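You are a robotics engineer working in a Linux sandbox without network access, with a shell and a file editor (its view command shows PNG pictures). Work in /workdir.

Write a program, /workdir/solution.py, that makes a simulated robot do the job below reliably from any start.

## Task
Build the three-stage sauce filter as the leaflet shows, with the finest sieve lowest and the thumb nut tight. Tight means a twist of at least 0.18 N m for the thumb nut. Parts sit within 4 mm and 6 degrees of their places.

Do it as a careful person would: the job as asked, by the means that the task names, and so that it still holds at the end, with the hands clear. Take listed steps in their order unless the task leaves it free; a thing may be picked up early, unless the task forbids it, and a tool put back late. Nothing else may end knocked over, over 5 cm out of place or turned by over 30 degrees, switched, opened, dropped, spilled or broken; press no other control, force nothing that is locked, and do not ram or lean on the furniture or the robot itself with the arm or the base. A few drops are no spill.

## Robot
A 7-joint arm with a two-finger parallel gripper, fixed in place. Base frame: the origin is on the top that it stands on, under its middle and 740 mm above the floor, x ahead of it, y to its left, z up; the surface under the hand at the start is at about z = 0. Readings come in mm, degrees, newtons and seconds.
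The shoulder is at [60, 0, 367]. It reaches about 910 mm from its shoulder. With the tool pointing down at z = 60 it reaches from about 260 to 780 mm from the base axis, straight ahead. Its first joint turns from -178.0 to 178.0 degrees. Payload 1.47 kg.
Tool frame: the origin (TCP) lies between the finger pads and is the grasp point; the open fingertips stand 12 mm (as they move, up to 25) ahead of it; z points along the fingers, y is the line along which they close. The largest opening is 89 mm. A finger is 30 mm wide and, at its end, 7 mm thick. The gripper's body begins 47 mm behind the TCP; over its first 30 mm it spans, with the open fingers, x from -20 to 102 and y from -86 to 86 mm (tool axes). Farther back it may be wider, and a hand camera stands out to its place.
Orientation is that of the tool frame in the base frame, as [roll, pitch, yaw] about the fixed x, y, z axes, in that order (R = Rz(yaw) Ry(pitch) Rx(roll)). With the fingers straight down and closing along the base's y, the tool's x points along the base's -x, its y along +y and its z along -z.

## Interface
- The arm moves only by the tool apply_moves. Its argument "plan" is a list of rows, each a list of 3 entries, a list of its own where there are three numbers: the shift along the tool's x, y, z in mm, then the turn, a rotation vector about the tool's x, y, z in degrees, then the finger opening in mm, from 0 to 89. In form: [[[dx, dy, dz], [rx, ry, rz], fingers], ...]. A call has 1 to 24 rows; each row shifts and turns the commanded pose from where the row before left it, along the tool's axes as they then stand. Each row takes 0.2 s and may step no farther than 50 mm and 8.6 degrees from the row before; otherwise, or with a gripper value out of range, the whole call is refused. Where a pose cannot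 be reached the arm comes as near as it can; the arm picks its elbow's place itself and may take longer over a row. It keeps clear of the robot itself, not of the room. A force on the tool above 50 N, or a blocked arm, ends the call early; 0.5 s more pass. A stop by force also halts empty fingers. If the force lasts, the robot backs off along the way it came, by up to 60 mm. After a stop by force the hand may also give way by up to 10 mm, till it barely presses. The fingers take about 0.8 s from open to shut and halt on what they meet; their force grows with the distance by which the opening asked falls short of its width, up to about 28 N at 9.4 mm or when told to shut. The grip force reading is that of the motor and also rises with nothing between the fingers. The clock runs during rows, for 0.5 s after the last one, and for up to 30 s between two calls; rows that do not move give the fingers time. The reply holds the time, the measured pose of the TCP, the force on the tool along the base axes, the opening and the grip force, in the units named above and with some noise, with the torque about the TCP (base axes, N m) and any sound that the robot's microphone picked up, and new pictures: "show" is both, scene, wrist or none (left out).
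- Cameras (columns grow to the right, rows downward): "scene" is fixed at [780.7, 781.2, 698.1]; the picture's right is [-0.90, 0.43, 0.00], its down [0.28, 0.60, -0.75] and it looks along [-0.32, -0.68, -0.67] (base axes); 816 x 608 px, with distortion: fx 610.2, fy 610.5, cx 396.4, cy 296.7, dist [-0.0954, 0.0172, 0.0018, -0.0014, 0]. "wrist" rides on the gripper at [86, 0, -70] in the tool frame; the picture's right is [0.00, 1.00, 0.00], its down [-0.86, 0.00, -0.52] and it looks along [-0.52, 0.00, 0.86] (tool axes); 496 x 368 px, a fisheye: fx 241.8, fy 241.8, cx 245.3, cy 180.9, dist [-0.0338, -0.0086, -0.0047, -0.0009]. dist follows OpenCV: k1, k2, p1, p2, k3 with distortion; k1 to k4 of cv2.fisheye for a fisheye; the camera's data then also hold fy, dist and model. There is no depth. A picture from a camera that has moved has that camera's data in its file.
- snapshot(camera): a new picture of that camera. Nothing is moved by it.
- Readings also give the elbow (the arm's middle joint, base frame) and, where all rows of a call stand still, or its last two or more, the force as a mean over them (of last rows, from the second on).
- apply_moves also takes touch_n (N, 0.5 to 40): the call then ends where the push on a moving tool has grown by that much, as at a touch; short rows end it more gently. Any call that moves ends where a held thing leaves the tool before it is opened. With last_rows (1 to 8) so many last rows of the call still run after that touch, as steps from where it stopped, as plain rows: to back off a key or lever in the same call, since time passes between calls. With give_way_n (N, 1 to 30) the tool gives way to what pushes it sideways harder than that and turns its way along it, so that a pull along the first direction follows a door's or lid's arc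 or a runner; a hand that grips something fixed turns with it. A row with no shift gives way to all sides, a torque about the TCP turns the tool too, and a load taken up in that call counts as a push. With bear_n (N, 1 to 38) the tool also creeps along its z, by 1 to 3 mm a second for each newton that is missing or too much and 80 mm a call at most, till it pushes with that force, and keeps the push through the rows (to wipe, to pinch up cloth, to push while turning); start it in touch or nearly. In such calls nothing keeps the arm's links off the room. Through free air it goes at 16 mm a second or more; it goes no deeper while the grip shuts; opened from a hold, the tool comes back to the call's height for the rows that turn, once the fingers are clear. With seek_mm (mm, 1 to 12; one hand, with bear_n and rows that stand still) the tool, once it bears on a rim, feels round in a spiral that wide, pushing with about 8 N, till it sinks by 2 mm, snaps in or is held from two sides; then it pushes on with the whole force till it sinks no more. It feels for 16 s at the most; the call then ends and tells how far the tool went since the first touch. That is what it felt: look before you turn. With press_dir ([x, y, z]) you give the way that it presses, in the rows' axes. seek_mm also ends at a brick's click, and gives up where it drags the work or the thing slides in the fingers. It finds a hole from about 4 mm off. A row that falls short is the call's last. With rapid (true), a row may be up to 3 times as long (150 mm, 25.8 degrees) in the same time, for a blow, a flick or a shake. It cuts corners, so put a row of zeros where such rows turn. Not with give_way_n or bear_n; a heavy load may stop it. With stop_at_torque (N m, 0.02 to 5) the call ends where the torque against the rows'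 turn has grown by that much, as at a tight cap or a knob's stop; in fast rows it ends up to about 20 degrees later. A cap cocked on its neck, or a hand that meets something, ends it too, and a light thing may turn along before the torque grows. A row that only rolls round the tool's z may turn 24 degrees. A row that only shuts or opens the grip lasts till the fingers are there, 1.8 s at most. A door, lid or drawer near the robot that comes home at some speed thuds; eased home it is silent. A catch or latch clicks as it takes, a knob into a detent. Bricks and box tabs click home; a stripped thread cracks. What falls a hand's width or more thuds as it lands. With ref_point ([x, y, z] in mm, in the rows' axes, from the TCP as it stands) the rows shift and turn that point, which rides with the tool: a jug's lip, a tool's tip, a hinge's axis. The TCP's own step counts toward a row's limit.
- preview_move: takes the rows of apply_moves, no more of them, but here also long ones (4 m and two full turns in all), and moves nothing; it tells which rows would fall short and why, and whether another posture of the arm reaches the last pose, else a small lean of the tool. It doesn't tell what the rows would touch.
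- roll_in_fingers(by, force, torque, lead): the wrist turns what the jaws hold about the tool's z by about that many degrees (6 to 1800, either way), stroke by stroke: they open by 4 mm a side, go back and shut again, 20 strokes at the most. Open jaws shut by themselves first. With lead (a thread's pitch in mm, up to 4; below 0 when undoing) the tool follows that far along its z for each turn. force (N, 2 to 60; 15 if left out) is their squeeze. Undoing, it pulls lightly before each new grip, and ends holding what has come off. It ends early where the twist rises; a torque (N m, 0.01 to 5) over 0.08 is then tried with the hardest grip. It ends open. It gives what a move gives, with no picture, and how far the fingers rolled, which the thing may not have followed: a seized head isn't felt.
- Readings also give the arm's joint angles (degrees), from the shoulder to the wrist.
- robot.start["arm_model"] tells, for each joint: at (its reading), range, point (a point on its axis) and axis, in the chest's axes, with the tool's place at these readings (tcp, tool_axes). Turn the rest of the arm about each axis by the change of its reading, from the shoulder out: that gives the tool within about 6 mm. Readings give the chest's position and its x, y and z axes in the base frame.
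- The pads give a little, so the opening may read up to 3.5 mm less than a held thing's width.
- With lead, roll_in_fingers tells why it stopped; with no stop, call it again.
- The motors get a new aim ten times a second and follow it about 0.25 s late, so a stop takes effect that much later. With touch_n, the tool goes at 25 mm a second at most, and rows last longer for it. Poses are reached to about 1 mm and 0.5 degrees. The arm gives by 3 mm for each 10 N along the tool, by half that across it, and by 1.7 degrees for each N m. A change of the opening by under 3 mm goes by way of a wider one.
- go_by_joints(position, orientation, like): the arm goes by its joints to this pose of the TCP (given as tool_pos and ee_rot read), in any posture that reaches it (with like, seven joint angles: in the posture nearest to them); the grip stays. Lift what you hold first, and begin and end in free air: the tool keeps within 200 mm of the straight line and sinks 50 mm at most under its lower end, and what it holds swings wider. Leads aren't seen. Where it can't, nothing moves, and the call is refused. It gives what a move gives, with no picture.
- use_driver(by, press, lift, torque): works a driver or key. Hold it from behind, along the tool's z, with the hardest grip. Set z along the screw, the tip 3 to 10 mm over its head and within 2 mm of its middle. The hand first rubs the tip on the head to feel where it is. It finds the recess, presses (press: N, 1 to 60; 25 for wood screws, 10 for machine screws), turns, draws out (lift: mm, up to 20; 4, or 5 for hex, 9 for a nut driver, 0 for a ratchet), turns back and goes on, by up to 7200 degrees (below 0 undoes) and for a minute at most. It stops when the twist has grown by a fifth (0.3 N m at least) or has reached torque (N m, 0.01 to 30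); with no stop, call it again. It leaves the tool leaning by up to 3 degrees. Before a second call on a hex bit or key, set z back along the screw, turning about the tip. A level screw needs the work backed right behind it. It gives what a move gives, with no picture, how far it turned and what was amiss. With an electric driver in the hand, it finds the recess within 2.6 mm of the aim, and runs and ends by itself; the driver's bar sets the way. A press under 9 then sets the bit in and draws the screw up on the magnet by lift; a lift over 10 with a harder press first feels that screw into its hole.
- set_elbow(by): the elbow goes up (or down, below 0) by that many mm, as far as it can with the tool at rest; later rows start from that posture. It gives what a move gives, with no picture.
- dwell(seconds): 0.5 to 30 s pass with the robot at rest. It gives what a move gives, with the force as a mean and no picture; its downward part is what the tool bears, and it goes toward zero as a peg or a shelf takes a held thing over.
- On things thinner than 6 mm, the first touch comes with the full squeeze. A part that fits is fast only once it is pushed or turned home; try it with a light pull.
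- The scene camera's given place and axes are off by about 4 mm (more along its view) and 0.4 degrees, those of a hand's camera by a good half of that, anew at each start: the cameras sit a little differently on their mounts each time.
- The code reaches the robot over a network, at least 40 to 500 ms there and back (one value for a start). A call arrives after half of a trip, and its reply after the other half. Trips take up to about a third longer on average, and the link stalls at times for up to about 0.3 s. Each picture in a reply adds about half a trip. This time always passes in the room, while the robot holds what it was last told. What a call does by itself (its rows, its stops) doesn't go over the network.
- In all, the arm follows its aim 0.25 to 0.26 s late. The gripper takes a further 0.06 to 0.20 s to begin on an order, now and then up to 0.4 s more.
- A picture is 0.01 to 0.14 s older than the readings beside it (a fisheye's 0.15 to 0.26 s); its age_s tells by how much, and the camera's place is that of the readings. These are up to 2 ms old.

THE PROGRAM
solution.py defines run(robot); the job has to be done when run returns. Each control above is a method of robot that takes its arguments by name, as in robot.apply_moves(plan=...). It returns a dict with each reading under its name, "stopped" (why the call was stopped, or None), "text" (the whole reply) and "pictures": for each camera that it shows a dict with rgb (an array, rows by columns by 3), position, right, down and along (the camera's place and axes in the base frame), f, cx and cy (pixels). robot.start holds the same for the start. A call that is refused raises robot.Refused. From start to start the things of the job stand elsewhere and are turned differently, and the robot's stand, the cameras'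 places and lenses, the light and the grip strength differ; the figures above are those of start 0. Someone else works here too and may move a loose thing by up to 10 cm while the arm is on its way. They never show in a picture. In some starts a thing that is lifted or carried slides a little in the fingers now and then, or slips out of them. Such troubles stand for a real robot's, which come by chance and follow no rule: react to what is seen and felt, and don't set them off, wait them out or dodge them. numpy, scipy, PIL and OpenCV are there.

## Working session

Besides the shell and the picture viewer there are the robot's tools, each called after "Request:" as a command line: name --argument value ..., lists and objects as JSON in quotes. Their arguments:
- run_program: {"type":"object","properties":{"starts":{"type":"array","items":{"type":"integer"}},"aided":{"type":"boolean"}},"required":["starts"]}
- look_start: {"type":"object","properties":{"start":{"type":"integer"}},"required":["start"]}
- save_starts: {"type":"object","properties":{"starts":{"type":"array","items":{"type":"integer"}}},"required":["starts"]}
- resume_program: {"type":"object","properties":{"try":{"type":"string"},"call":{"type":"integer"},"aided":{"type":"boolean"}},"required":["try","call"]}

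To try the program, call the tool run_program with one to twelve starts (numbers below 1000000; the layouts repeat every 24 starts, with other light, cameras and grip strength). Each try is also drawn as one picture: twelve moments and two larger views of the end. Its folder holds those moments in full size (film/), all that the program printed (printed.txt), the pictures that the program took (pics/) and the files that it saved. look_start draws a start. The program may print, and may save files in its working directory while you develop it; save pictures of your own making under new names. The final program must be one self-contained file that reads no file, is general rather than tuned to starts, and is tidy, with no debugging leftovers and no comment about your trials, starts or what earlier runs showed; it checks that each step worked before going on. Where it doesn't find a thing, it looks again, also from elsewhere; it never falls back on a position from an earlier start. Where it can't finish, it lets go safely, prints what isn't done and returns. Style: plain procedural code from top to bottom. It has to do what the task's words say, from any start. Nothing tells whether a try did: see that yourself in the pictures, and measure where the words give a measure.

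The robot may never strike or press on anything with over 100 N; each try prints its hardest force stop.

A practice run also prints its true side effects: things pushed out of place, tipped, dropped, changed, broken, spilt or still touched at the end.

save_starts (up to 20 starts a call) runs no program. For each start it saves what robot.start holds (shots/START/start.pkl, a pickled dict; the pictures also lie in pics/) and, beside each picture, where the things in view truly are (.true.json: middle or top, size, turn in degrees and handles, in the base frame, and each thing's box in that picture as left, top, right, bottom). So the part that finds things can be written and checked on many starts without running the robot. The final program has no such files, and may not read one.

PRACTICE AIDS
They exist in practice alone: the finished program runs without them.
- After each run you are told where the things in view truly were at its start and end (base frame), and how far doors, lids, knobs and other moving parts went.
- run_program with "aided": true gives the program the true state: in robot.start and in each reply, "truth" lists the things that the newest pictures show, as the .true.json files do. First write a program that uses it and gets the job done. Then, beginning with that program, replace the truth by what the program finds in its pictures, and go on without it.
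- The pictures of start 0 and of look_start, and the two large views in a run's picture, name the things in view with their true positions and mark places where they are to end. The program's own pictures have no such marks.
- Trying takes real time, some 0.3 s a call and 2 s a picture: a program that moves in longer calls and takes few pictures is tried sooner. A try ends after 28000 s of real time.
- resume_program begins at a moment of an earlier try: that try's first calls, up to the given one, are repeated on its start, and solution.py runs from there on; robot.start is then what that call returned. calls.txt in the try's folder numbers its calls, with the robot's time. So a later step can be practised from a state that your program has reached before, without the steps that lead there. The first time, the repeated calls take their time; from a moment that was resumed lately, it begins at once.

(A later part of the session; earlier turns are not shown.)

View /workdir/my/a.png

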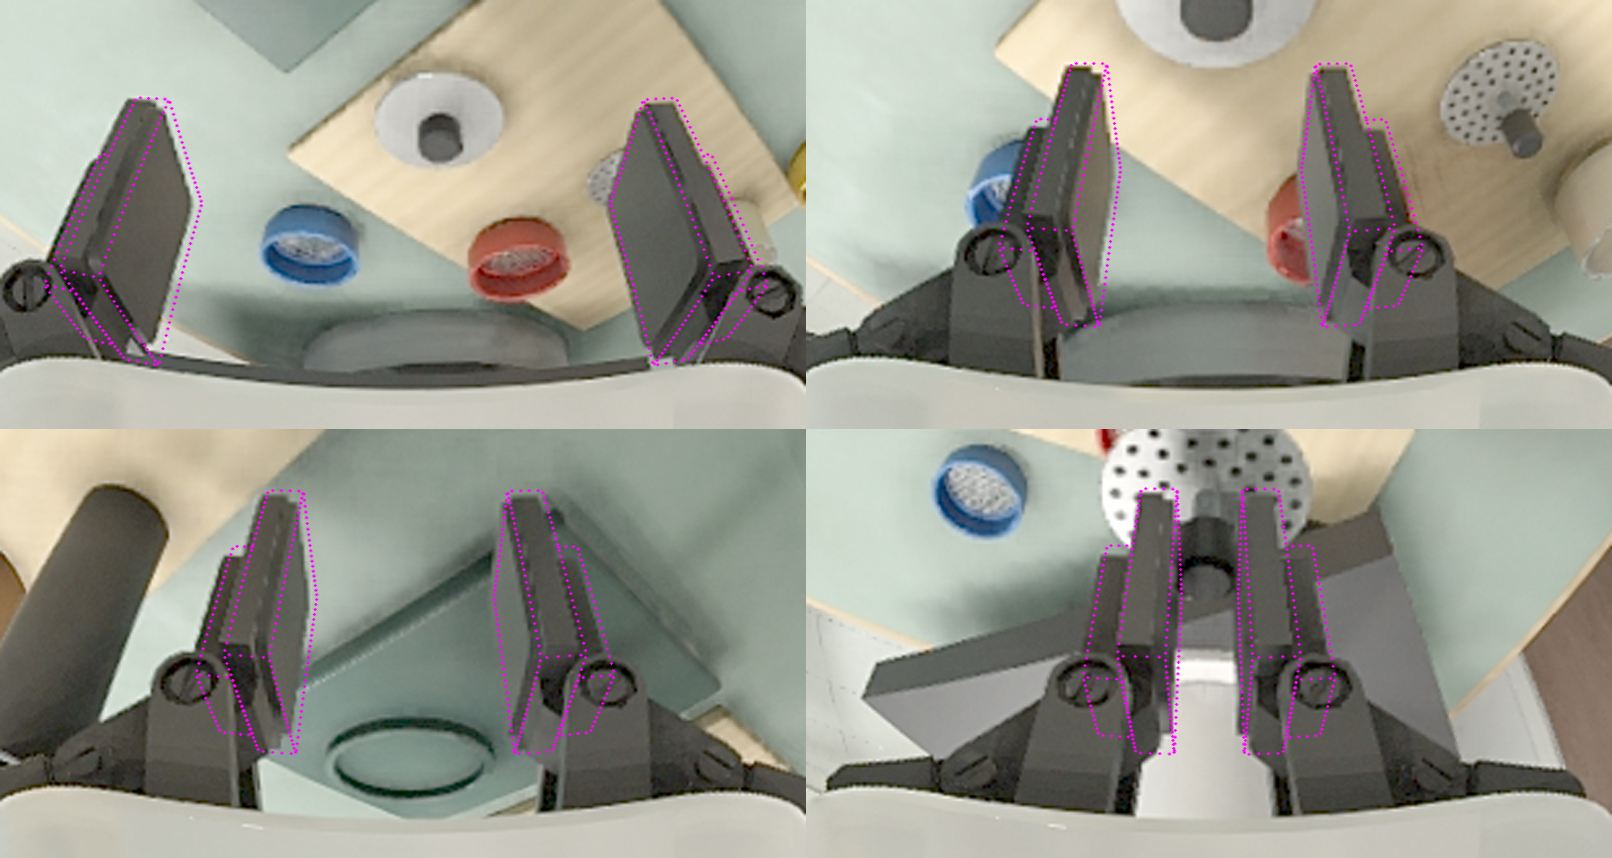

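```bash
cd /workdir; ls; ls src; wc -l src/*.py
```

```text
__pycache__
dev.py
geo1.py
geo2.py
geo3.py
geo4.py
geo5.py
kin_test.py
my
pics
runs
shots
solution.py
src
start0
a_geom.py
b_kin.py
c_shapes.py
d_view.py
x_hand.py
x_show.py
x_t.py
z_log.py
   61 src/a_geom.py
   74 src/b_kin.py
   97 src/c_shapes.py
  169 src/d_view.py
   24 src/x_hand.py
   53 src/x_show.py
   71 src/x_t.py
   21 src/z_log.py
  570 total
```

```bash
cd /workdir; cat src/a_geom.py src/b_kin.py src/c_shapes.py
```

```text
import numpy as np
import cv2
from scipy.spatial.transform import Rotation

UP = np.array([0.0, 0.0, 1.0])


# ---------------------------------------------------------------- geometry

def unit(v):
    v = np.asarray(v, float)
    return v / (np.linalg.norm(v, axis=-1, keepdims=True) + 1e-12)


def turn(axis, degrees):
    """Rotation matrix for a turn about an axis."""
    return cv2.Rodrigues(unit(axis) * np.radians(degrees))[0]


def rotvec(R):
    """Rotation vector of a matrix, in degrees."""
    return Rotation.from_matrix(R).as_rotvec(degrees=True)


def angle(a, b):
    return float(np.degrees(np.arccos(np.clip(unit(a) @ unit(b), -1, 1))))


def swing(a, b):
    """The shortest rotation that takes direction a to direction b."""
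    axis = np.cross(a, b)
    if np.linalg.norm(axis) < 1e-9:
        axis = np.cross(a, [0.31, 0.83, 0.46])
    return turn(axis, angle(a, b))


def heading(degrees):
    return np.array([np.cos(np.radians(degrees)), np.sin(np.radians(degrees)), 0.0])


def bearing(v):
    return float(np.degrees(np.arctan2(v[1], v[0])))


def frame(R=np.eye(3), p=(0, 0, 0)):
    T = np.eye(4)
    T[:3, :3] = R
    T[:3, 3] = p
    return T


def inverse(T):
    return frame(T[:3, :3].T, -T[:3, :3].T @ T[:3, 3])


def carry(T, points):
    return np.asarray(points, float) @ T[:3, :3].T + T[:3, 3]


def shifted(T, v):
    return frame(T[:3, :3], T[:3, 3] + v)


# ---------------------------------------------------------------- the arm's kinematics

UPPER_ARM = np.array([52.5, 0.0, 293.0])
FOREARM = np.array([-77.5, 0.0, 342.5])
WRIST = np.array([-76.0, 0.0, 246.8])
FLANGE = np.diag([-1.0, -1.0, 1.0])
arm = {}


def learn_arm(start):
    model = start["arm_model"]
    arm["shoulder"] = np.array(start["chest position"]) + model["point"][1]
    arm["range"] = np.array(model["range"])


def about_y(q):
    c, s, o = np.cos(q), np.sin(q), np.zeros_like(q)
    return np.stack([c, o, s, o, o + 1, o, -s, o, c], -1).reshape(*np.shape(q), 3, 3)


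def about_z(q):
    c, s, o = np.cos(q), np.sin(q), np.zeros_like(q)
    return np.stack([c, -s, o, s, c, o, o, o, o + 1], -1).reshape(*np.shape(q), 3, 3)


def forward(joints):
    """Tool poses and points along the arm for rows of joint angles."""
    q = np.radians(np.atleast_2d(joints)).T
    R3 = about_z(q[0]) @ about_y(q[1]) @ about_z(q[2])
    R4 = R3 @ about_y(q[3])
    R6 = R4 @ about_z(q[4]) @ about_y(q[5])
    elbow = arm["shoulder"] + R3 @ UPPER_ARM
    wrist = elbow + R4 @ FOREARM
    T = np.tile(np.eye(4), (q.shape[1], 1, 1))
    T[:, :3, :3] = R6 @ about_z(q[6]) @ FLANGE
    T[:, :3, 3] = wrist + R6 @ WRIST
    back = R4[:, :, 2]
    links = [elbow, wrist - 280 * back, wrist - 210 * back, wrist - 140 * back, wrist - 70 * back, wrist,
             wrist + R6 @ [-76.0, 0, 0], wrist + R6 @ [-76.0, 0, 60]]
    return T, np.stack(links, 1)


def postures(T, rolls=np.arange(-172.0, 173.0, 4.0)):
    """All joint angles that give a tool pose, one family for each angle of the last joint."""
    q7 = np.radians(np.tile(rolls, 2))
    R6 = T[:3, :3] @ FLANGE @ about_z(-q7)
    d = T[:3, 3] - R6 @ WRIST - arm["shoulder"]
    l1, l2 = np.linalg.norm(UPPER_ARM), np.linalg.norm(FOREARM)
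    a1, a2 = np.arctan2(UPPER_ARM[0], UPPER_ARM[2]), np.arctan2(FOREARM[0], FOREARM[2])
    bend = ((d * d).sum(1) - l1 * l1 - l2 * l2) / (2 * l1 * l2)
    q4 = a1 - a2 + np.arccos(np.clip(bend, -1, 1))
    a, b = l1 * np.sin(a1 - q4) + FOREARM[0], l1 * np.cos(a1 - q4) + FOREARM[2]
    d6 = np.einsum("nji,nj->ni", R6, d)
    sine = -d6[:, 1] / a
    q5 = np.arcsin(np.clip(sine, -1, 1))
    q5[len(rolls):] = np.pi - q5[len(rolls):]
    q6 = np.arctan2(a * np.cos(q5), b) - np.arctan2(d6[:, 0], d6[:, 2])
    R3 = R6 @ about_y(-q6) @ about_z(-q5) @ about_y(-q4)
    q1 = np.arctan2(R3[:, 1, 2], R3[:, 0, 2])
    q2 = np.arccos(np.clip(R3[:, 2, 2], -1, 1))
    q3 = np.arctan2(R3[:, 2, 1], -R3[:, 2, 0])
    q = np.stack([q1, q2, q3, q4, q5, q6, q7], 1)[(abs(bend) < 1) & (abs(sine) < 1)]
    q = np.vstack([q, q * [1, -1, 1, 1, 1, 1, 1] + [np.pi, 0, np.pi, 0, 0, 0, 0]])
    q = (np.degrees(q) + 180) % 360 - 180
    return q[((q > arm["range"][:, 0] + 3) & (q < arm["range"][:, 1] - 3)).all(1)]


def strain(q):
    """How awkward postures are: twisted links, joints near their ends, a stretched elbow."""
    room = np.minimum(q - arm["range"][:, 0], arm["range"][:, 1] - q)
    twisted = (q[:, 0] / 110) ** 4 + (q[:, 2] / 70) ** 2 + (q[:, 4] / 70) ** 2
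    return twisted + (np.maximum(0, 1 - room / 25) ** 2).sum(1) * 4 + np.maximum(0, (58 - q[:, 3]) / 14) ** 2


# ---------------------------------------------------------------- shapes

def lathe(profile, x=0.0, y=0.0, rings=None):
    """A solid of revolution about z from a closed (radius, height) outline; rings picks the corners that show."""
    profile = np.array(profile, float)
    return {"profile": profile, "at": np.array([x, y, 0.0]), "rings": range(len(profile)) if rings is None else rings}


def block(x0, x1, y0, y1, z0, z1):
    return np.array([[x0, y0, z0], [x1, y1, z1]], float)


def corners(box):
    return np.array([[box[i, 0], box[j, 1], box[k, 2]] for i in (0, 1) for j in (0, 1) for k in (0, 1)])


def box_lines(box):
    c = corners(box)
    return [(c[i], c[i | bit]) for i in range(8) for bit in (1, 2, 4) if not i & bit]


def loop(*points):
    return list(zip(points, points[1:] + points[:1]))


def shape(lathes=(), blocks=(), lines=(), step=2.5, clear=False):
    """A thing's solids, with points and tangents along the edges that a camera may see."""
    points, tangents = [], []
    for solid in lathes:
        for r, z in solid["profile"][list(solid["rings"])]:
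            a = np.linspace(0, 2 * np.pi, int(2 * np.pi * r / step), endpoint=False)
            points.append(np.stack([r * np.cos(a), r * np.sin(a), z + 0 * a], 1) + solid["at"])
            tangents.append(np.stack([-np.sin(a), np.cos(a), 0 * a], 1))
    for a, b in lines:
        a, b = np.array(a, float), np.array(b, float)
        n = max(1, int(np.linalg.norm(b - a) / step))
        points.append(a + (np.arange(n)[:, None] + 0.5) / n * (b - a))
        tangents.append(np.tile(unit(b - a), (n, 1)))
    return {"lathes": lathes, "blocks": blocks, "points": np.vstack(points), "tangents": np.vstack(tangents),
            "step": step, "clear": clear}


def hits(form, origins, rays):
    """How far each ray goes till it meets the shape (in the shape's axes); inf where it misses."""
    first = np.full(len(rays), np.inf)
    with np.errstate(divide="ignore", invalid="ignore"):
        for box in form["blocks"]:
            a, b = (box[0] - origins) / rays, (box[1] - origins) / rays
            enter, leave = np.minimum(a, b).max(1), np.maximum(a, b).min(1)
            first = np.where((enter < leave) & (leave > 0), np.minimum(first, np.maximum(enter, 0)), first)
        for solid in form["lathes"]:
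            o = np.broadcast_to(origins - solid["at"], rays.shape)
            r0, z0 = solid["profile"].T
            r1, z1 = np.roll(solid["profile"], -1, 0).T
            dd = (rays[:, :2] ** 2).sum(1)[:, None]
            od = (o[:, :2] * rays[:, :2]).sum(1)[:, None]
            oo = (o[:, :2] ** 2).sum(1)[:, None]
            flat = z0 == z1
            t = (z0[flat] - o[:, 2:]) / rays[:, 2:]
            r = np.sqrt(np.maximum(oo + 2 * od * t + dd * t * t, 0))
            met = (t > 0) & ((r - r0[flat]) * (r - r1[flat]) <= 0)
            first = np.minimum(first, np.where(met, t, np.inf).min(1, initial=np.inf))
            r0, r1, z0, z1 = r0[~flat], r1[~flat], z0[~flat], z1[~flat]
            slope = (r1 - r0) / (z1 - z0)
            ro, rd = r0 + slope * (o[:, 2:] - z0), slope * rays[:, 2:]
            a, b = dd - rd * rd, od - ro * rd
            root = np.sqrt(b * b - a * (oo - ro * ro))
            for t in ((-b - root) / a, (-b + root) / a):
                z = o[:, 2:] + t * rays[:, 2:]
                first = np.minimum(first, np.where((t > 0) & ((z - z0) * (z - z1) <= 0), t, np.inf).min(1))
    return first


def contour(form, eye):
    """Edge points and tangents of a shape that are seen from a place, both in the shape's axes."""
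    points, tangents = [form["points"]], [form["tangents"]]
    for solid in form["lathes"]:
        e = eye - solid["at"]
        outline = solid["profile"]
        for (r0, z0), (r1, z1) in zip(outline, np.roll(outline, -1, 0)):
            n = int(np.hypot(r1 - r0, z1 - z0) / form["step"])
            if z1 <= z0 or n == 0:
                continue
            c = (r0 + (r1 - r0) / (z1 - z0) * (e[2] - z0)) / (np.hypot(e[0], e[1]) + 1e-9)
            for side in (-1, 1) if abs(c) < 1 else ():
                a = np.arctan2(e[1], e[0]) + side * np.arccos(c)
                p0, p1 = np.array([r0 * np.cos(a), r0 * np.sin(a), z0]), np.array([r1 * np.cos(a), r1 * np.sin(a), z1])
                points.append(p0 + (np.arange(n)[:, None] + 0.5) / n * (p1 - p0) + solid["at"])
                tangents.append(np.tile(unit(p1 - p0), (n, 1)))
    points, tangents = np.vstack(points), np.vstack(tangents)
    if form["clear"]:
        return points, tangents
    rays = unit(eye - points)
    seen = np.isinf(hits(form, points + 0.3 * rays, rays))
    return points[seen], tangents[seen]
```

```bash
cd /workdir; cat src/d_view.py; cat dev.py; cat src/z_log.py
```

```text
# ---------------------------------------------------------------- pictures

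def project(view, points):
    """Pixel places of points in the base frame."""
    c = (points - view["T"][:3, 3]) @ view["T"][:3, :3]
    k = view["dist"]
    if view["fisheye"]:
        r = np.hypot(c[..., 0], c[..., 1]) + 1e-9
        a = np.minimum(np.arctan2(r, c[..., 2]), 1.4)
        s = a * a
        xy = c[..., :2] * (a * (1 + s * (k[0] + s * (k[1] + s * (k[2] + s * k[3])))) / r)[..., None]
    else:
        depth = np.maximum(c[..., 2], 0.8 * np.hypot(c[..., 0], c[..., 1]) + 1e-9)
        x, y = c[..., 0] / depth, c[..., 1] / depth
        s = x * x + y * y
        g = 1 + s * (k[0] + s * (k[1] + s * k[4]))
        xy = np.stack([x * g + 2 * k[2] * x * y + k[3] * (s + 2 * x * x),
                       y * g + 2 * k[3] * x * y + k[2] * (s + 2 * y * y)], -1)
    return xy * view["f"] + view["centre"]


def sample(image, uv):
    """An image's values at pixel places; zero outside it."""
    flat = uv.reshape(-1, 2).astype(np.float32)
    padded = np.zeros((len(flat) // 1000 + 1, 1000, 2), np.float32)
    padded.reshape(-1, 2)[:len(flat)] = flat
    values = cv2.remap(image, padded, None, cv2.INTER_LINEAR)
    return values.reshape(-1, *image.shape[2:])[:len(flat)].reshape(*uv.shape[:-1], *image.shape[2:])


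def blur(image, sigma):
    return cv2.GaussianBlur(image, (0, 0), sigma)


def base_view(picture):
    axes = np.array([picture["right"], picture["down"], picture["along"]]).T
    view = {"rgb": picture["rgb"], "T": frame(Rotation.from_matrix(axes).as_matrix(), picture["position"]),
            "f": np.array([picture["f"], picture["fy"]]), "centre": np.array([picture["cx"], picture["cy"]]),
            "dist": picture["dist"], "fisheye": picture["model"] == "fisheye"}
    image = blur(picture["rgb"].astype(np.float32), 0.6)
    level = blur(image.mean(2), 3)[..., None] + 30
    gx = cv2.Scharr(image, -1, 1, 0) / 32
    gy = cv2.Scharr(image, -1, 0, 1) / 32
    tensor = np.stack([(gx * gx).mean(2), (gx * gy).mean(2), (gy * gy).mean(2)], -1)
    view["tensor"] = tensor
    energy = tensor[..., 0] + tensor[..., 2]
    view["floor"] = (4 * np.median(energy) + (0.008 * level[..., 0]) ** 2).astype(np.float32)
    view["free"] = np.ones(energy.shape, np.float32)
    return view


def edges_in(view, form, T):
    """The shape's seen edge points: in the base frame, in pixels, their pixel normals and their length in pixels."""
    points, tangents = contour(form, carry(inverse(T), view["T"][:3, 3]))
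    points = carry(T, points)
    uv = project(view, points)
    along = project(view, points + tangents @ T[:3, :3].T) - uv
    length = np.linalg.norm(along, axis=1) * form["step"]
    keep = sample(view["free"], uv) > 0.99
    return points[keep], uv[keep], unit(along[keep])[:, ::-1] * [1, -1], length[keep]


def edge_peaks(view, uv, normals, reach):
    """Along each normal: where the picture has edges that run the right way, and how clear they are (0 to 1)."""
    steps = np.arange(-reach - 0.5, reach + 0.6, 0.5)
    places = uv[:, None] + steps[:, None] * normals[:, None]
    tensor = sample(view["tensor"], places)
    nx, ny = normals[:, :1], normals[:, 1:]
    across = tensor[..., 0] * nx * nx + 2 * tensor[..., 1] * nx * ny + tensor[..., 2] * ny * ny
    energy = tensor[..., 0] + tensor[..., 2]
    clarity = np.clip((5 * across - 4 * energy) / (energy + sample(view["floor"], uv)[:, None]), 0, 1)
    g = np.sqrt(np.maximum(across, 0))
    left, mid, right = g[:, :-2], g[:, 1:-1], g[:, 2:]
    peak = (mid > left) & (mid >= right)
    offsets = steps[1:-1] + 0.25 * (left - right) / np.minimum(left - 2 * mid + right, -1e-6) * peak
    return offsets, clarity[:, 1:-1] * peak * (sample(view["free"], places[:, 1:-1]) > 0.99)


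def pixel_slopes(view, points, normals, pivot):
    """How far edge points move along their pixel normals for a shift (mm) and a turn (degrees) about the pivot."""
    uv = project(view, points)
    shift = np.stack([((project(view, points + e) - uv) * normals).sum(1) for e in np.eye(3)], 1)
    return np.hstack([shift, np.radians(np.cross(points - pivot, shift))])


def moved(T, delta, pivot):
    R = turn(delta[3:], np.linalg.norm(delta[3:]))
    return frame(R @ T[:3, :3], R @ (T[:3, 3] - pivot) + pivot + delta[:3])


def matches(offsets, clarity, expected, width):
    """The likeliest edge for each point, and how much it is believed."""
    belief = clarity * np.exp(-0.5 * ((offsets - expected[:, None]) / width) ** 2)
    total = belief.sum(1)
    return (belief * offsets).sum(1) / (total + 1e-9), total / (total + 0.25)


def fit(form, T, views, slack, widths=(2.5, 1.5, 1.0, 0.7)):
    """Moves a shape onto the pictures' edges. slack: how far it may be off, as 3 shifts and 3 turns (base axes)."""
    middle = form["points"].mean(0)
    prior = np.diag(1 / np.array(slack, float) ** 2)
    gone = np.zeros(6)
    for width in widths:
        pivot = carry(T, middle)
        rows = []
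        for view in views:
            points, uv, normals, length = edges_in(view, form, T)
            if len(points):
                rows.append((pixel_slopes(view, points, normals, pivot), np.minimum(length, 3) / 6,
                             *edge_peaks(view, uv, normals, np.ceil(2.5 * width + 1))))
        if not rows:
            break
        slopes, weight, offsets, clarity = (np.concatenate(column) for column in zip(*rows))
        delta = np.zeros(6)
        for _ in range(4):
            target, belief = matches(offsets, clarity, slopes @ delta, width)
            w = slopes.T * (weight * belief / width ** 2)
            delta = np.linalg.solve(w @ slopes + prior, w @ target - prior @ gone)
        gone += delta
        T = moved(T, delta, pivot)
    return T


def remount(view, mount):
    """Applies a correction of the camera's mount (a pose in the camera's own axes) to a view."""
    view.setdefault("told", view["T"])
    view["T"] = view["told"] @ mount


def calibrate(views, things, mount, spread, widths=(4, 2.5, 1.5, 1.0, 0.7)):
    """Finds a camera's mounting error together with the poses of things, each given as [shape, pose, slack].
    A pose of None stands for the hand itself."""
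    slack = np.concatenate([spread] + [thing[2] for thing in things])
    prior = np.diag(1 / slack ** 2)
    gone = np.zeros(len(slack))
    gone[:6] = [*mount[:3, 3], *rotvec(mount[:3, :3])]
    for width in widths:
        rows = []
        for view in views:
            remount(view, mount)
            R, eye = view["T"][:3, :3], view["T"][:3, 3]
            for i, (form, T, _) in enumerate(things):
                seen = view if T is not None else dict(view, free=view["lens"])
                if T is None:
                    form, T = form(view["opening"]), view["tool"]
                points, uv, normals, length = edges_in(seen, form, T)
                if not len(points):
                    continue
                slopes = np.zeros((len(points), len(slack)))
                slopes[:, :6] = -(pixel_slopes(view, points, normals, eye).reshape(-1, 2, 3) @ R).reshape(-1, 6)
                slopes[:, 6 * i + 6:6 * i + 12] = pixel_slopes(view, points, normals, T[:3, 3])
                weight = np.minimum(length, 3) / 6 / (1 if seen is view else len(views))
                rows.append((slopes, weight, *edge_peaks(seen, uv, normals, np.ceil(2.5 * width + 1))))
        slopes, weight, offsets, clarity = (np.concatenate(column) for column in zip(*rows))
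        delta = np.zeros(len(slack))
        for _ in range(6):
            target, belief = matches(offsets, clarity, slopes @ delta, width)
            w = slopes.T * (weight * belief / width ** 2)
            delta = np.linalg.solve(w @ slopes + prior, w @ target - prior @ gone)
        gone += delta
        mount = mount @ moved(np.eye(4), delta[:6], np.zeros(3))
        for i, thing in enumerate(things):
            if thing[1] is not None:
                thing[1] = moved(thing[1], delta[6 * i + 6:6 * i + 12], thing[1][:3, 3])
    for view in views:
        remount(view, mount)
    return mount
import pickle,json,numpy as np,cv2,sys
sys.path.insert(0,'/workdir/src')
from a_geom import *
np.set_printoptions(precision=2,suppress=True,linewidth=170)
def start(s): return pickle.load(open(f'/workdir/shots/{s}/start.pkl','rb'))
def truth(s):
    d={}
    for c in ('wrist','scene'):
        for t in json.load(open(f'/workdir/shots/{s}/pics/000_{c}.true.json'))['things']: d[t['name']]=t
    return d
def proj(p,X):
    X=np.asarray(X,float); C=np.array([p['right'],p['down'],p['along']]); Y=(X-p['position'])@C.T
    z=np.maximum(Y[...,2],1e-3); x=Y[...,0]/z; y=Y[...,1]/z; k=p['dist']
    if p['model']=='fisheye':
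        r=np.hypot(Y[...,0],Y[...,1])+1e-9; t=np.arctan2(r,Y[...,2]); td=t*(1+k[0]*t**2+k[1]*t**4+k[2]*t**6+k[3]*t**8)
        x=Y[...,0]/r*td; y=Y[...,1]/r*td
    else:
        r2=x*x+y*y; g=1+k[0]*r2+k[1]*r2**2+k[4]*r2**3
        x,y=x*g+2*k[2]*x*y+k[3]*(r2+2*x*x),y*g+k[2]*(r2+2*y*y)+2*k[3]*x*y
    return np.stack([x*p['f']+p['cx'],y*p['fy']+p['cy']],-1)
def ortho(p,z,x0,x1,y0,y1,s=1.):
    xs=np.arange(x0,x1,1/s); ys=np.arange(y1,y0,-1/s)
    X,Y=np.meshgrid(xs,ys); uv=proj(p,np.stack([X,Y,np.full_like(X,z)],-1)).astype(np.float32)
    return cv2.remap(p['rgb'],uv[...,0],uv[...,1],cv2.INTER_LINEAR)
def save(name,rgb): cv2.imwrite('/workdir/my/'+name,np.ascontiguousarray(rgb[:,:,::-1]))
def grid(ims,n):
    h=max(i.shape[0] for i in ims); w=max(i.shape[1] for i in ims)
    ims=[np.pad(i,((0,h-i.shape[0]),(0,w-i.shape[1]),(0,0))) for i in ims]
    while len(ims)%n: ims.append(np.zeros_like(ims[0]))
    return np.vstack([np.hstack(ims[k:k+n]) for k in range(0,len(ims),n)])
def load(*names):
    g={}
    exec(''.join(open(f'/workdir/src/{n}.py').read() for n in names),g)
    return g
def pose_of(r): return frame(Rotation.from_euler('xyz', r['ee_rot'], degrees=True).as_matrix(), r['tool_pos'])
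def plane_view(p,O,U,V,u0,u1,v0,v1,s,step=20,gamma=1):
    us=np.arange(u0,u1,1/s); vs=np.arange(v0,v1,1/s); A,B=np.meshgrid(us,vs)
    uv=proj(p,O+A[...,None]*U+B[...,None]*V).astype(np.float32)
    im=cv2.remap(p['rgb'],uv[...,0],uv[...,1],cv2.INTER_CUBIC)
    im=(255*(im/255.)**gamma).astype(np.uint8)
    if step:
      ov=im.copy()
      for u in range(int(np.ceil(u0/step))*step,int(u1),step):
        x=int(round((u-u0)*s)); cv2.line(ov,(x,0),(x,im.shape[0]),(255,0,0) if u else (255,255,0),1); cv2.putText(im,str(u),(x+2,10),0,.35,(255,255,0))
      for v in range(int(np.ceil(v0/step))*step,int(v1),step):
        y=int(round((v-v0)*s)); cv2.line(ov,(0,y),(im.shape[1],y),(255,0,0) if v else (255,255,0),1); cv2.putText(im,str(v),(0,y-2),0,.35,(255,255,0))
      im=cv2.addWeighted(im,.7,ov,.3,0)
    return im
def overlay(G,view,items,box=None,s=3,gamma=.7,pad=12):
    uvs=[G['edges_in'](view,f,T)[1] for f,T in items]
    if box is None:
        a=np.vstack(uvs); lo=np.maximum(a.min(0)-pad,0).astype(int); hi=(a.max(0)+pad).astype(int); box=(*lo,*hi)
    im=view['rgb'][box[1]:box[3],box[0]:box[2]]
    if s>20: s=s/max(im.shape[:2])
    im=cv2.resize((255*(im/255.)**gamma).astype(np.uint8),None,fx=s,fy=s,interpolation=cv2.INTER_CUBIC)
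    for k,uv in enumerate(uvs):
        for u in uv:
            cv2.circle(im,tuple(np.round(((u-box[:2]+.5)*s-.5)*16).astype(int).tolist()),14,[(255,0,255),(255,0,0),(0,0,255),(0,255,255)][k%4],-1,cv2.LINE_AA,4)
    return im


# ---- development only: record every call
import pickle as _pickle, time as _time, traceback as _tb
_run = run
class _Logged:
    def __init__(self, robot):
        self._r = robot; self.start = robot.start; self.Refused = robot.Refused; self.log = [("start", {}, robot.start)]
    def __getattr__(self, name):
        f = getattr(self._r, name)
        def call(**kw):
            try: r = f(**kw)
            except self.Refused as e:
                self.log.append((name, kw, {"refused": str(e)})); raise
            self.log.append((name, kw, r)); return r
        return call
def run(robot):
    L = _Logged(robot)
    try: _run(L)
    finally:
        _pickle.dump(L.log, open("log.pkl", "wb")); print("cpu", round(_time.process_time(), 1))
```

```bash
cd /workdir; cat geo5.py; cat src/x_t.py; ls my | head -80; ls runs
```

```text
from geo3 import *
m=pickle.load(open('my/m21.pkl','rb'))
def tip(g): return 12+np.sqrt(55**2-(g/2-9)**2)-42.04
def fingers(g):
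    t=tip(g); B=[];Ls=[]
    for s in (-1,1):
        b=block(-15,15,*sorted((s*g/2,s*(g/2+7))),t-41,t); B.append(b); Ls+=box_lines(b)
        b=block(-9,9,*sorted((s*(g/2+7),s*(g/2+13))),t-41,t-10); B.append(b); Ls+=box_lines(b)
    return shape([],B,Ls,step=1.5)
if __name__=='__main__':
  ims=[]
  for i in (0,4,33,9):
    v=base_view(P[i][1]); remount(v,m); st=P[i][2]; print(st['opening'], (inverse(pose_of(st))@v['told'])[:3].ravel())
    ims.append(overlay(G,v,[(fingers(st['opening']),pose_of(st))],box=(90,180,400,345),s=2.6,gamma=.45))
  save('a.png',grid(ims,2))

import pickle, time
def pose_of(r): return frame(Rotation.from_euler('xyz', r['ee_rot'], degrees=True).as_matrix(), r['tool_pos'])
S={}
def goj(robot, T):
    st=S['st']
    q=postures(T); c=strain(q)+((q-st['joint angles'])**2).sum(1)/200**2
    q=q[c.argmin()]
    S['st']=robot.go_by_joints(position=T[:3,3].tolist(),orientation=Rotation.from_matrix(T[:3,:3]).as_euler('xyz',degrees=True).tolist(),like=q.tolist())
def line(robot,T,g,**kw):
    T0=pose_of(S['st']); rv=rotvec(T0[:3,:3].T@T[:3,:3]); d=T[:3,3]-T0[:3,3]
    n=int(max(1,np.ceil(np.linalg.norm(d)/35),np.ceil(np.linalg.norm(rv)/6)))
    rows=[[((T0[:3,:3]@turn(rv,np.linalg.norm(rv)*i/n)).T@d/n).tolist(),(rv/n).tolist(),g] for i in range(n)]
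    rows=rows+[[[0,0,0],[0,0,0],g]]*1
    for k in range(0,len(rows),24): S['st']=robot.apply_moves(plan=rows[k:k+24],**kw)
    st=S['st'];print('  line',np.round(np.array(st['tool_pos'])-T[:3,3],1),np.round(rotvec(T[:3,:3].T@pose_of(st)[:3,:3]),2),st['stopped'],st['mean force'] if 'mean force' in st else None,st['opening'],st['gripper_force'])
def tip(g): return 12+np.sqrt(55**2-(g/2-9)**2)-42.04
def show(robot,parts):
    st=S['st']=robot.start; learn_arm(st); c=st['pictures']['scene']; out=[]
    def snap(tag,cam):
        out.append((tag,robot.snapshot(camera=cam)['pictures'][cam],S['st'])); pickle.dump(out,open('pics.pkl','wb'))
    D=np.diag([-1,1,-1.])
    def down(b): return turn(UP,b+180)@D
    # stand
    for b in (0,80,-80):
        for xy,z in (((458,28),150),):
            R=down(b); T=frame(R,np.array([*xy,z])-R@[45,0,0])
            goj(robot,shifted(T,[0,0,10])); snap('stand','wrist')
    for name,xy,tz,w,b in parts:
        print(name)
        R=down(b); T=frame(R,[*xy,tz+tip(w)]); H=frame(R,[*xy,230])
        line(robot,H,89)
        line(robot,frame(R,T[:3,3]+[0,0,50]-R@[45,0,0]),89); snap(name+' top','wrist')
        line(robot,shifted(T,[0,0,50]),min(89,w+22)); snap(name+' pre','wrist')
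        line(robot,T,min(89,w+22)); line(robot,T,0); line(robot,H,0); snap(name+' held','wrist'); line(robot,frame(down(30),[500,300,330]),0)
        for el in (0,55):
            z=unit(c['down'])*np.cos(np.radians(el))-unit(c['along'])*np.sin(np.radians(el)); y=unit(c['right']); y=unit(y-z*(y@z))
            for sg in (1,):
                Rs=np.array([np.cross(y*sg,z),y*sg,z]).T
                if sg==1: Rs=Rs@turn(UP,90 if name in ('arm',) else 180)
                else: continue
                Ts=frame(Rs,c['position']+c['along']*(290 if el==0 else 300)-z*35)
                try: goj(robot,Ts); snap(name+' show','scene')
                except Exception as e: print('refused',e)
        try: goj(robot,frame(down(30),[500,300,330]))
        except Exception as e: print('refused',e)
        line(robot,frame(R,[400,H[1,3]/2,260]),0); line(robot,H,0); line(robot,shifted(T,[0,0,1]),0); line(robot,shifted(T,[0,0,1]),min(89,w+22)); line(robot,H,min(89,w+22))
    for b in (0,90,-70):
        R=down(b); T=frame(R,np.array([578,92,60])-R@[45,0,0])
        goj(robot,shifted(T,[0,0,170])); 
        if b!=0: T=shifted(T,[0,0,20])
        line(robot,T,40); snap('nut','wrist'); line(robot,shifted(T,[0,0,170]),40)

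TAB={0: [[338.3, 327.7], [610.0, 356.0], [501.0, 168.0], [329.0, -8.0]], 1: [[402.0, -211.1], [699.0, 337.0], [513.0, 182.0], [366.0, -5.0]], 2: [[344.8, 274.6], [656.0, 360.0], [489.0, 156.0], [325.0, 8.0]], 3: [[379.5, 97.0], [622.0, 282.0], [450.0, 133.0], [296.0, -30.0]], 4: [[168.0, -356.0], [228.0, -131.0], [266.0, -349.0], [242.0, -593.0]], 5: [[347.3, -249.2], [344.0, 21.0], [507.0, -133.0], [643.0, -336.0]], 6: [[213.7, 320.2], [688.0, 353.0], [536.0, 202.0], [350.0, -18.0]], 7: [[313.8, 345.0], [638.0, 278.0], [457.0, 145.0], [284.0, -68.0]], 8: [[527.9, -81.3], [652.0, 389.0], [484.0, 238.0], [339.0, 53.0]], 9: [[399.2, 336.8], [683.0, 334.0], [506.0, 157.0], [334.0, -15.0]], 10: [[461.9, -22.9], [326.0, 44.0], [483.0, -147.0], [654.0, -305.0]], 11: [[513.9, -93.7], [616.0, 385.0], [490.0, 225.0], [319.0, 92.0]], 12: [[211.3, 364.5], [639.0, 364.0], [510.0, 142.0], [308.0, -36.0]], 13: [[392.7, -284.5], [304.0, 13.0], [499.0, -132.0], [648.0, -295.0]], 14: [[433.3, 312.1], [670.0, 306.0], [502.0, 131.0], [327.0, -4.0]], 15: [[451.3, -103.0], [660.0, 322.0], [501.0, 171.0], [330.0, -12.0]], 16: [[421.3, -173.7], [571.0, 238.0], [404.0, 70.0], [264.0, -105.0]], 17: [[462.5, 0.6], [305.0, 31.0], [476.0, -130.0], [645.0, -306.0]], 18: [[428.4, 127.1], [632.0, 260.0], [454.0, 125.0], [284.0, -70.0]], 19: [[332.5, 347.0], [672.0, 280.0], [463.0, 92.0], [271.0, -84.0]], 20: [[411.7, 307.9], [672.0, 400.0], [478.0, 221.0], [273.0, 17.0]], 21: [[442.7, 298.4], [595.0, 225.0], [424.0, 65.0], [236.0, -76.0]], 22: [[477.9, -238.5], [642.0, 352.0], [500.0, 154.0], [329.0, -14.0]], 23: [[294.7, -342.1], [300.0, 51.0], [492.0, -159.0], [656.0, -315.0]]}
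def run(robot):
    st=S['st']=robot.start; learn_arm(st)
    key=min(TAB,key=lambda k:np.hypot(*(np.array(TAB[k][0])-st['tool_pos'][:2])))
    print('layout',key,st['tool_pos'],st['pictures']['scene']['f'])
    if key==21:
        P=[('lid',(306,11),27,18,0),('plate',(256,-96),30,12,-25),('yellow',(249,-242),13,58,-50),('cup',(203,-172),38,58,-50),('funnel',(488,243),51,58,-30),('sleeve',(522,170),72,26,-20),('jar',(722,223),40,54,20),('arm',(612,228),19,26,45)]
        return show(robot,P)
    _,a,c,b=[np.array([*v,0]) for v in TAB[key]]
    u=unit(a-b); n=np.cross(UP,u)
    if n@(c-[60,0,0])>0: n=-n
    pts=[a,c,b]
    if np.linalg.norm(a-st['tool_pos'])>np.linalg.norm(b-st['tool_pos']): pts=pts[::-1]
    for p in pts:
        r=p-[60,0,0]; p=[60,0,0]+unit(r)*np.clip(np.linalg.norm(r),300,620)
        R=np.array([-n,np.cross(-UP,-n),-UP]).T
        goj(robot,frame(R,p+[0,0,290]))
        robot.apply_moves(plan=[[[0,0,0],[0,0,0],89]],show='both')
a.png
b.png
m21.pkl
sc0.png
sc1.png
sc2.png
sc3.png
sc4.png
sc5.png
002_start1
004_start15
005_start19
006_start0
007_start21
008_start21
009_start0
009_start1
009_start10
009_start11
009_start13
009_start14
009_start16
009_start19
009_start21
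009_start4
009_start6
009_start8
```

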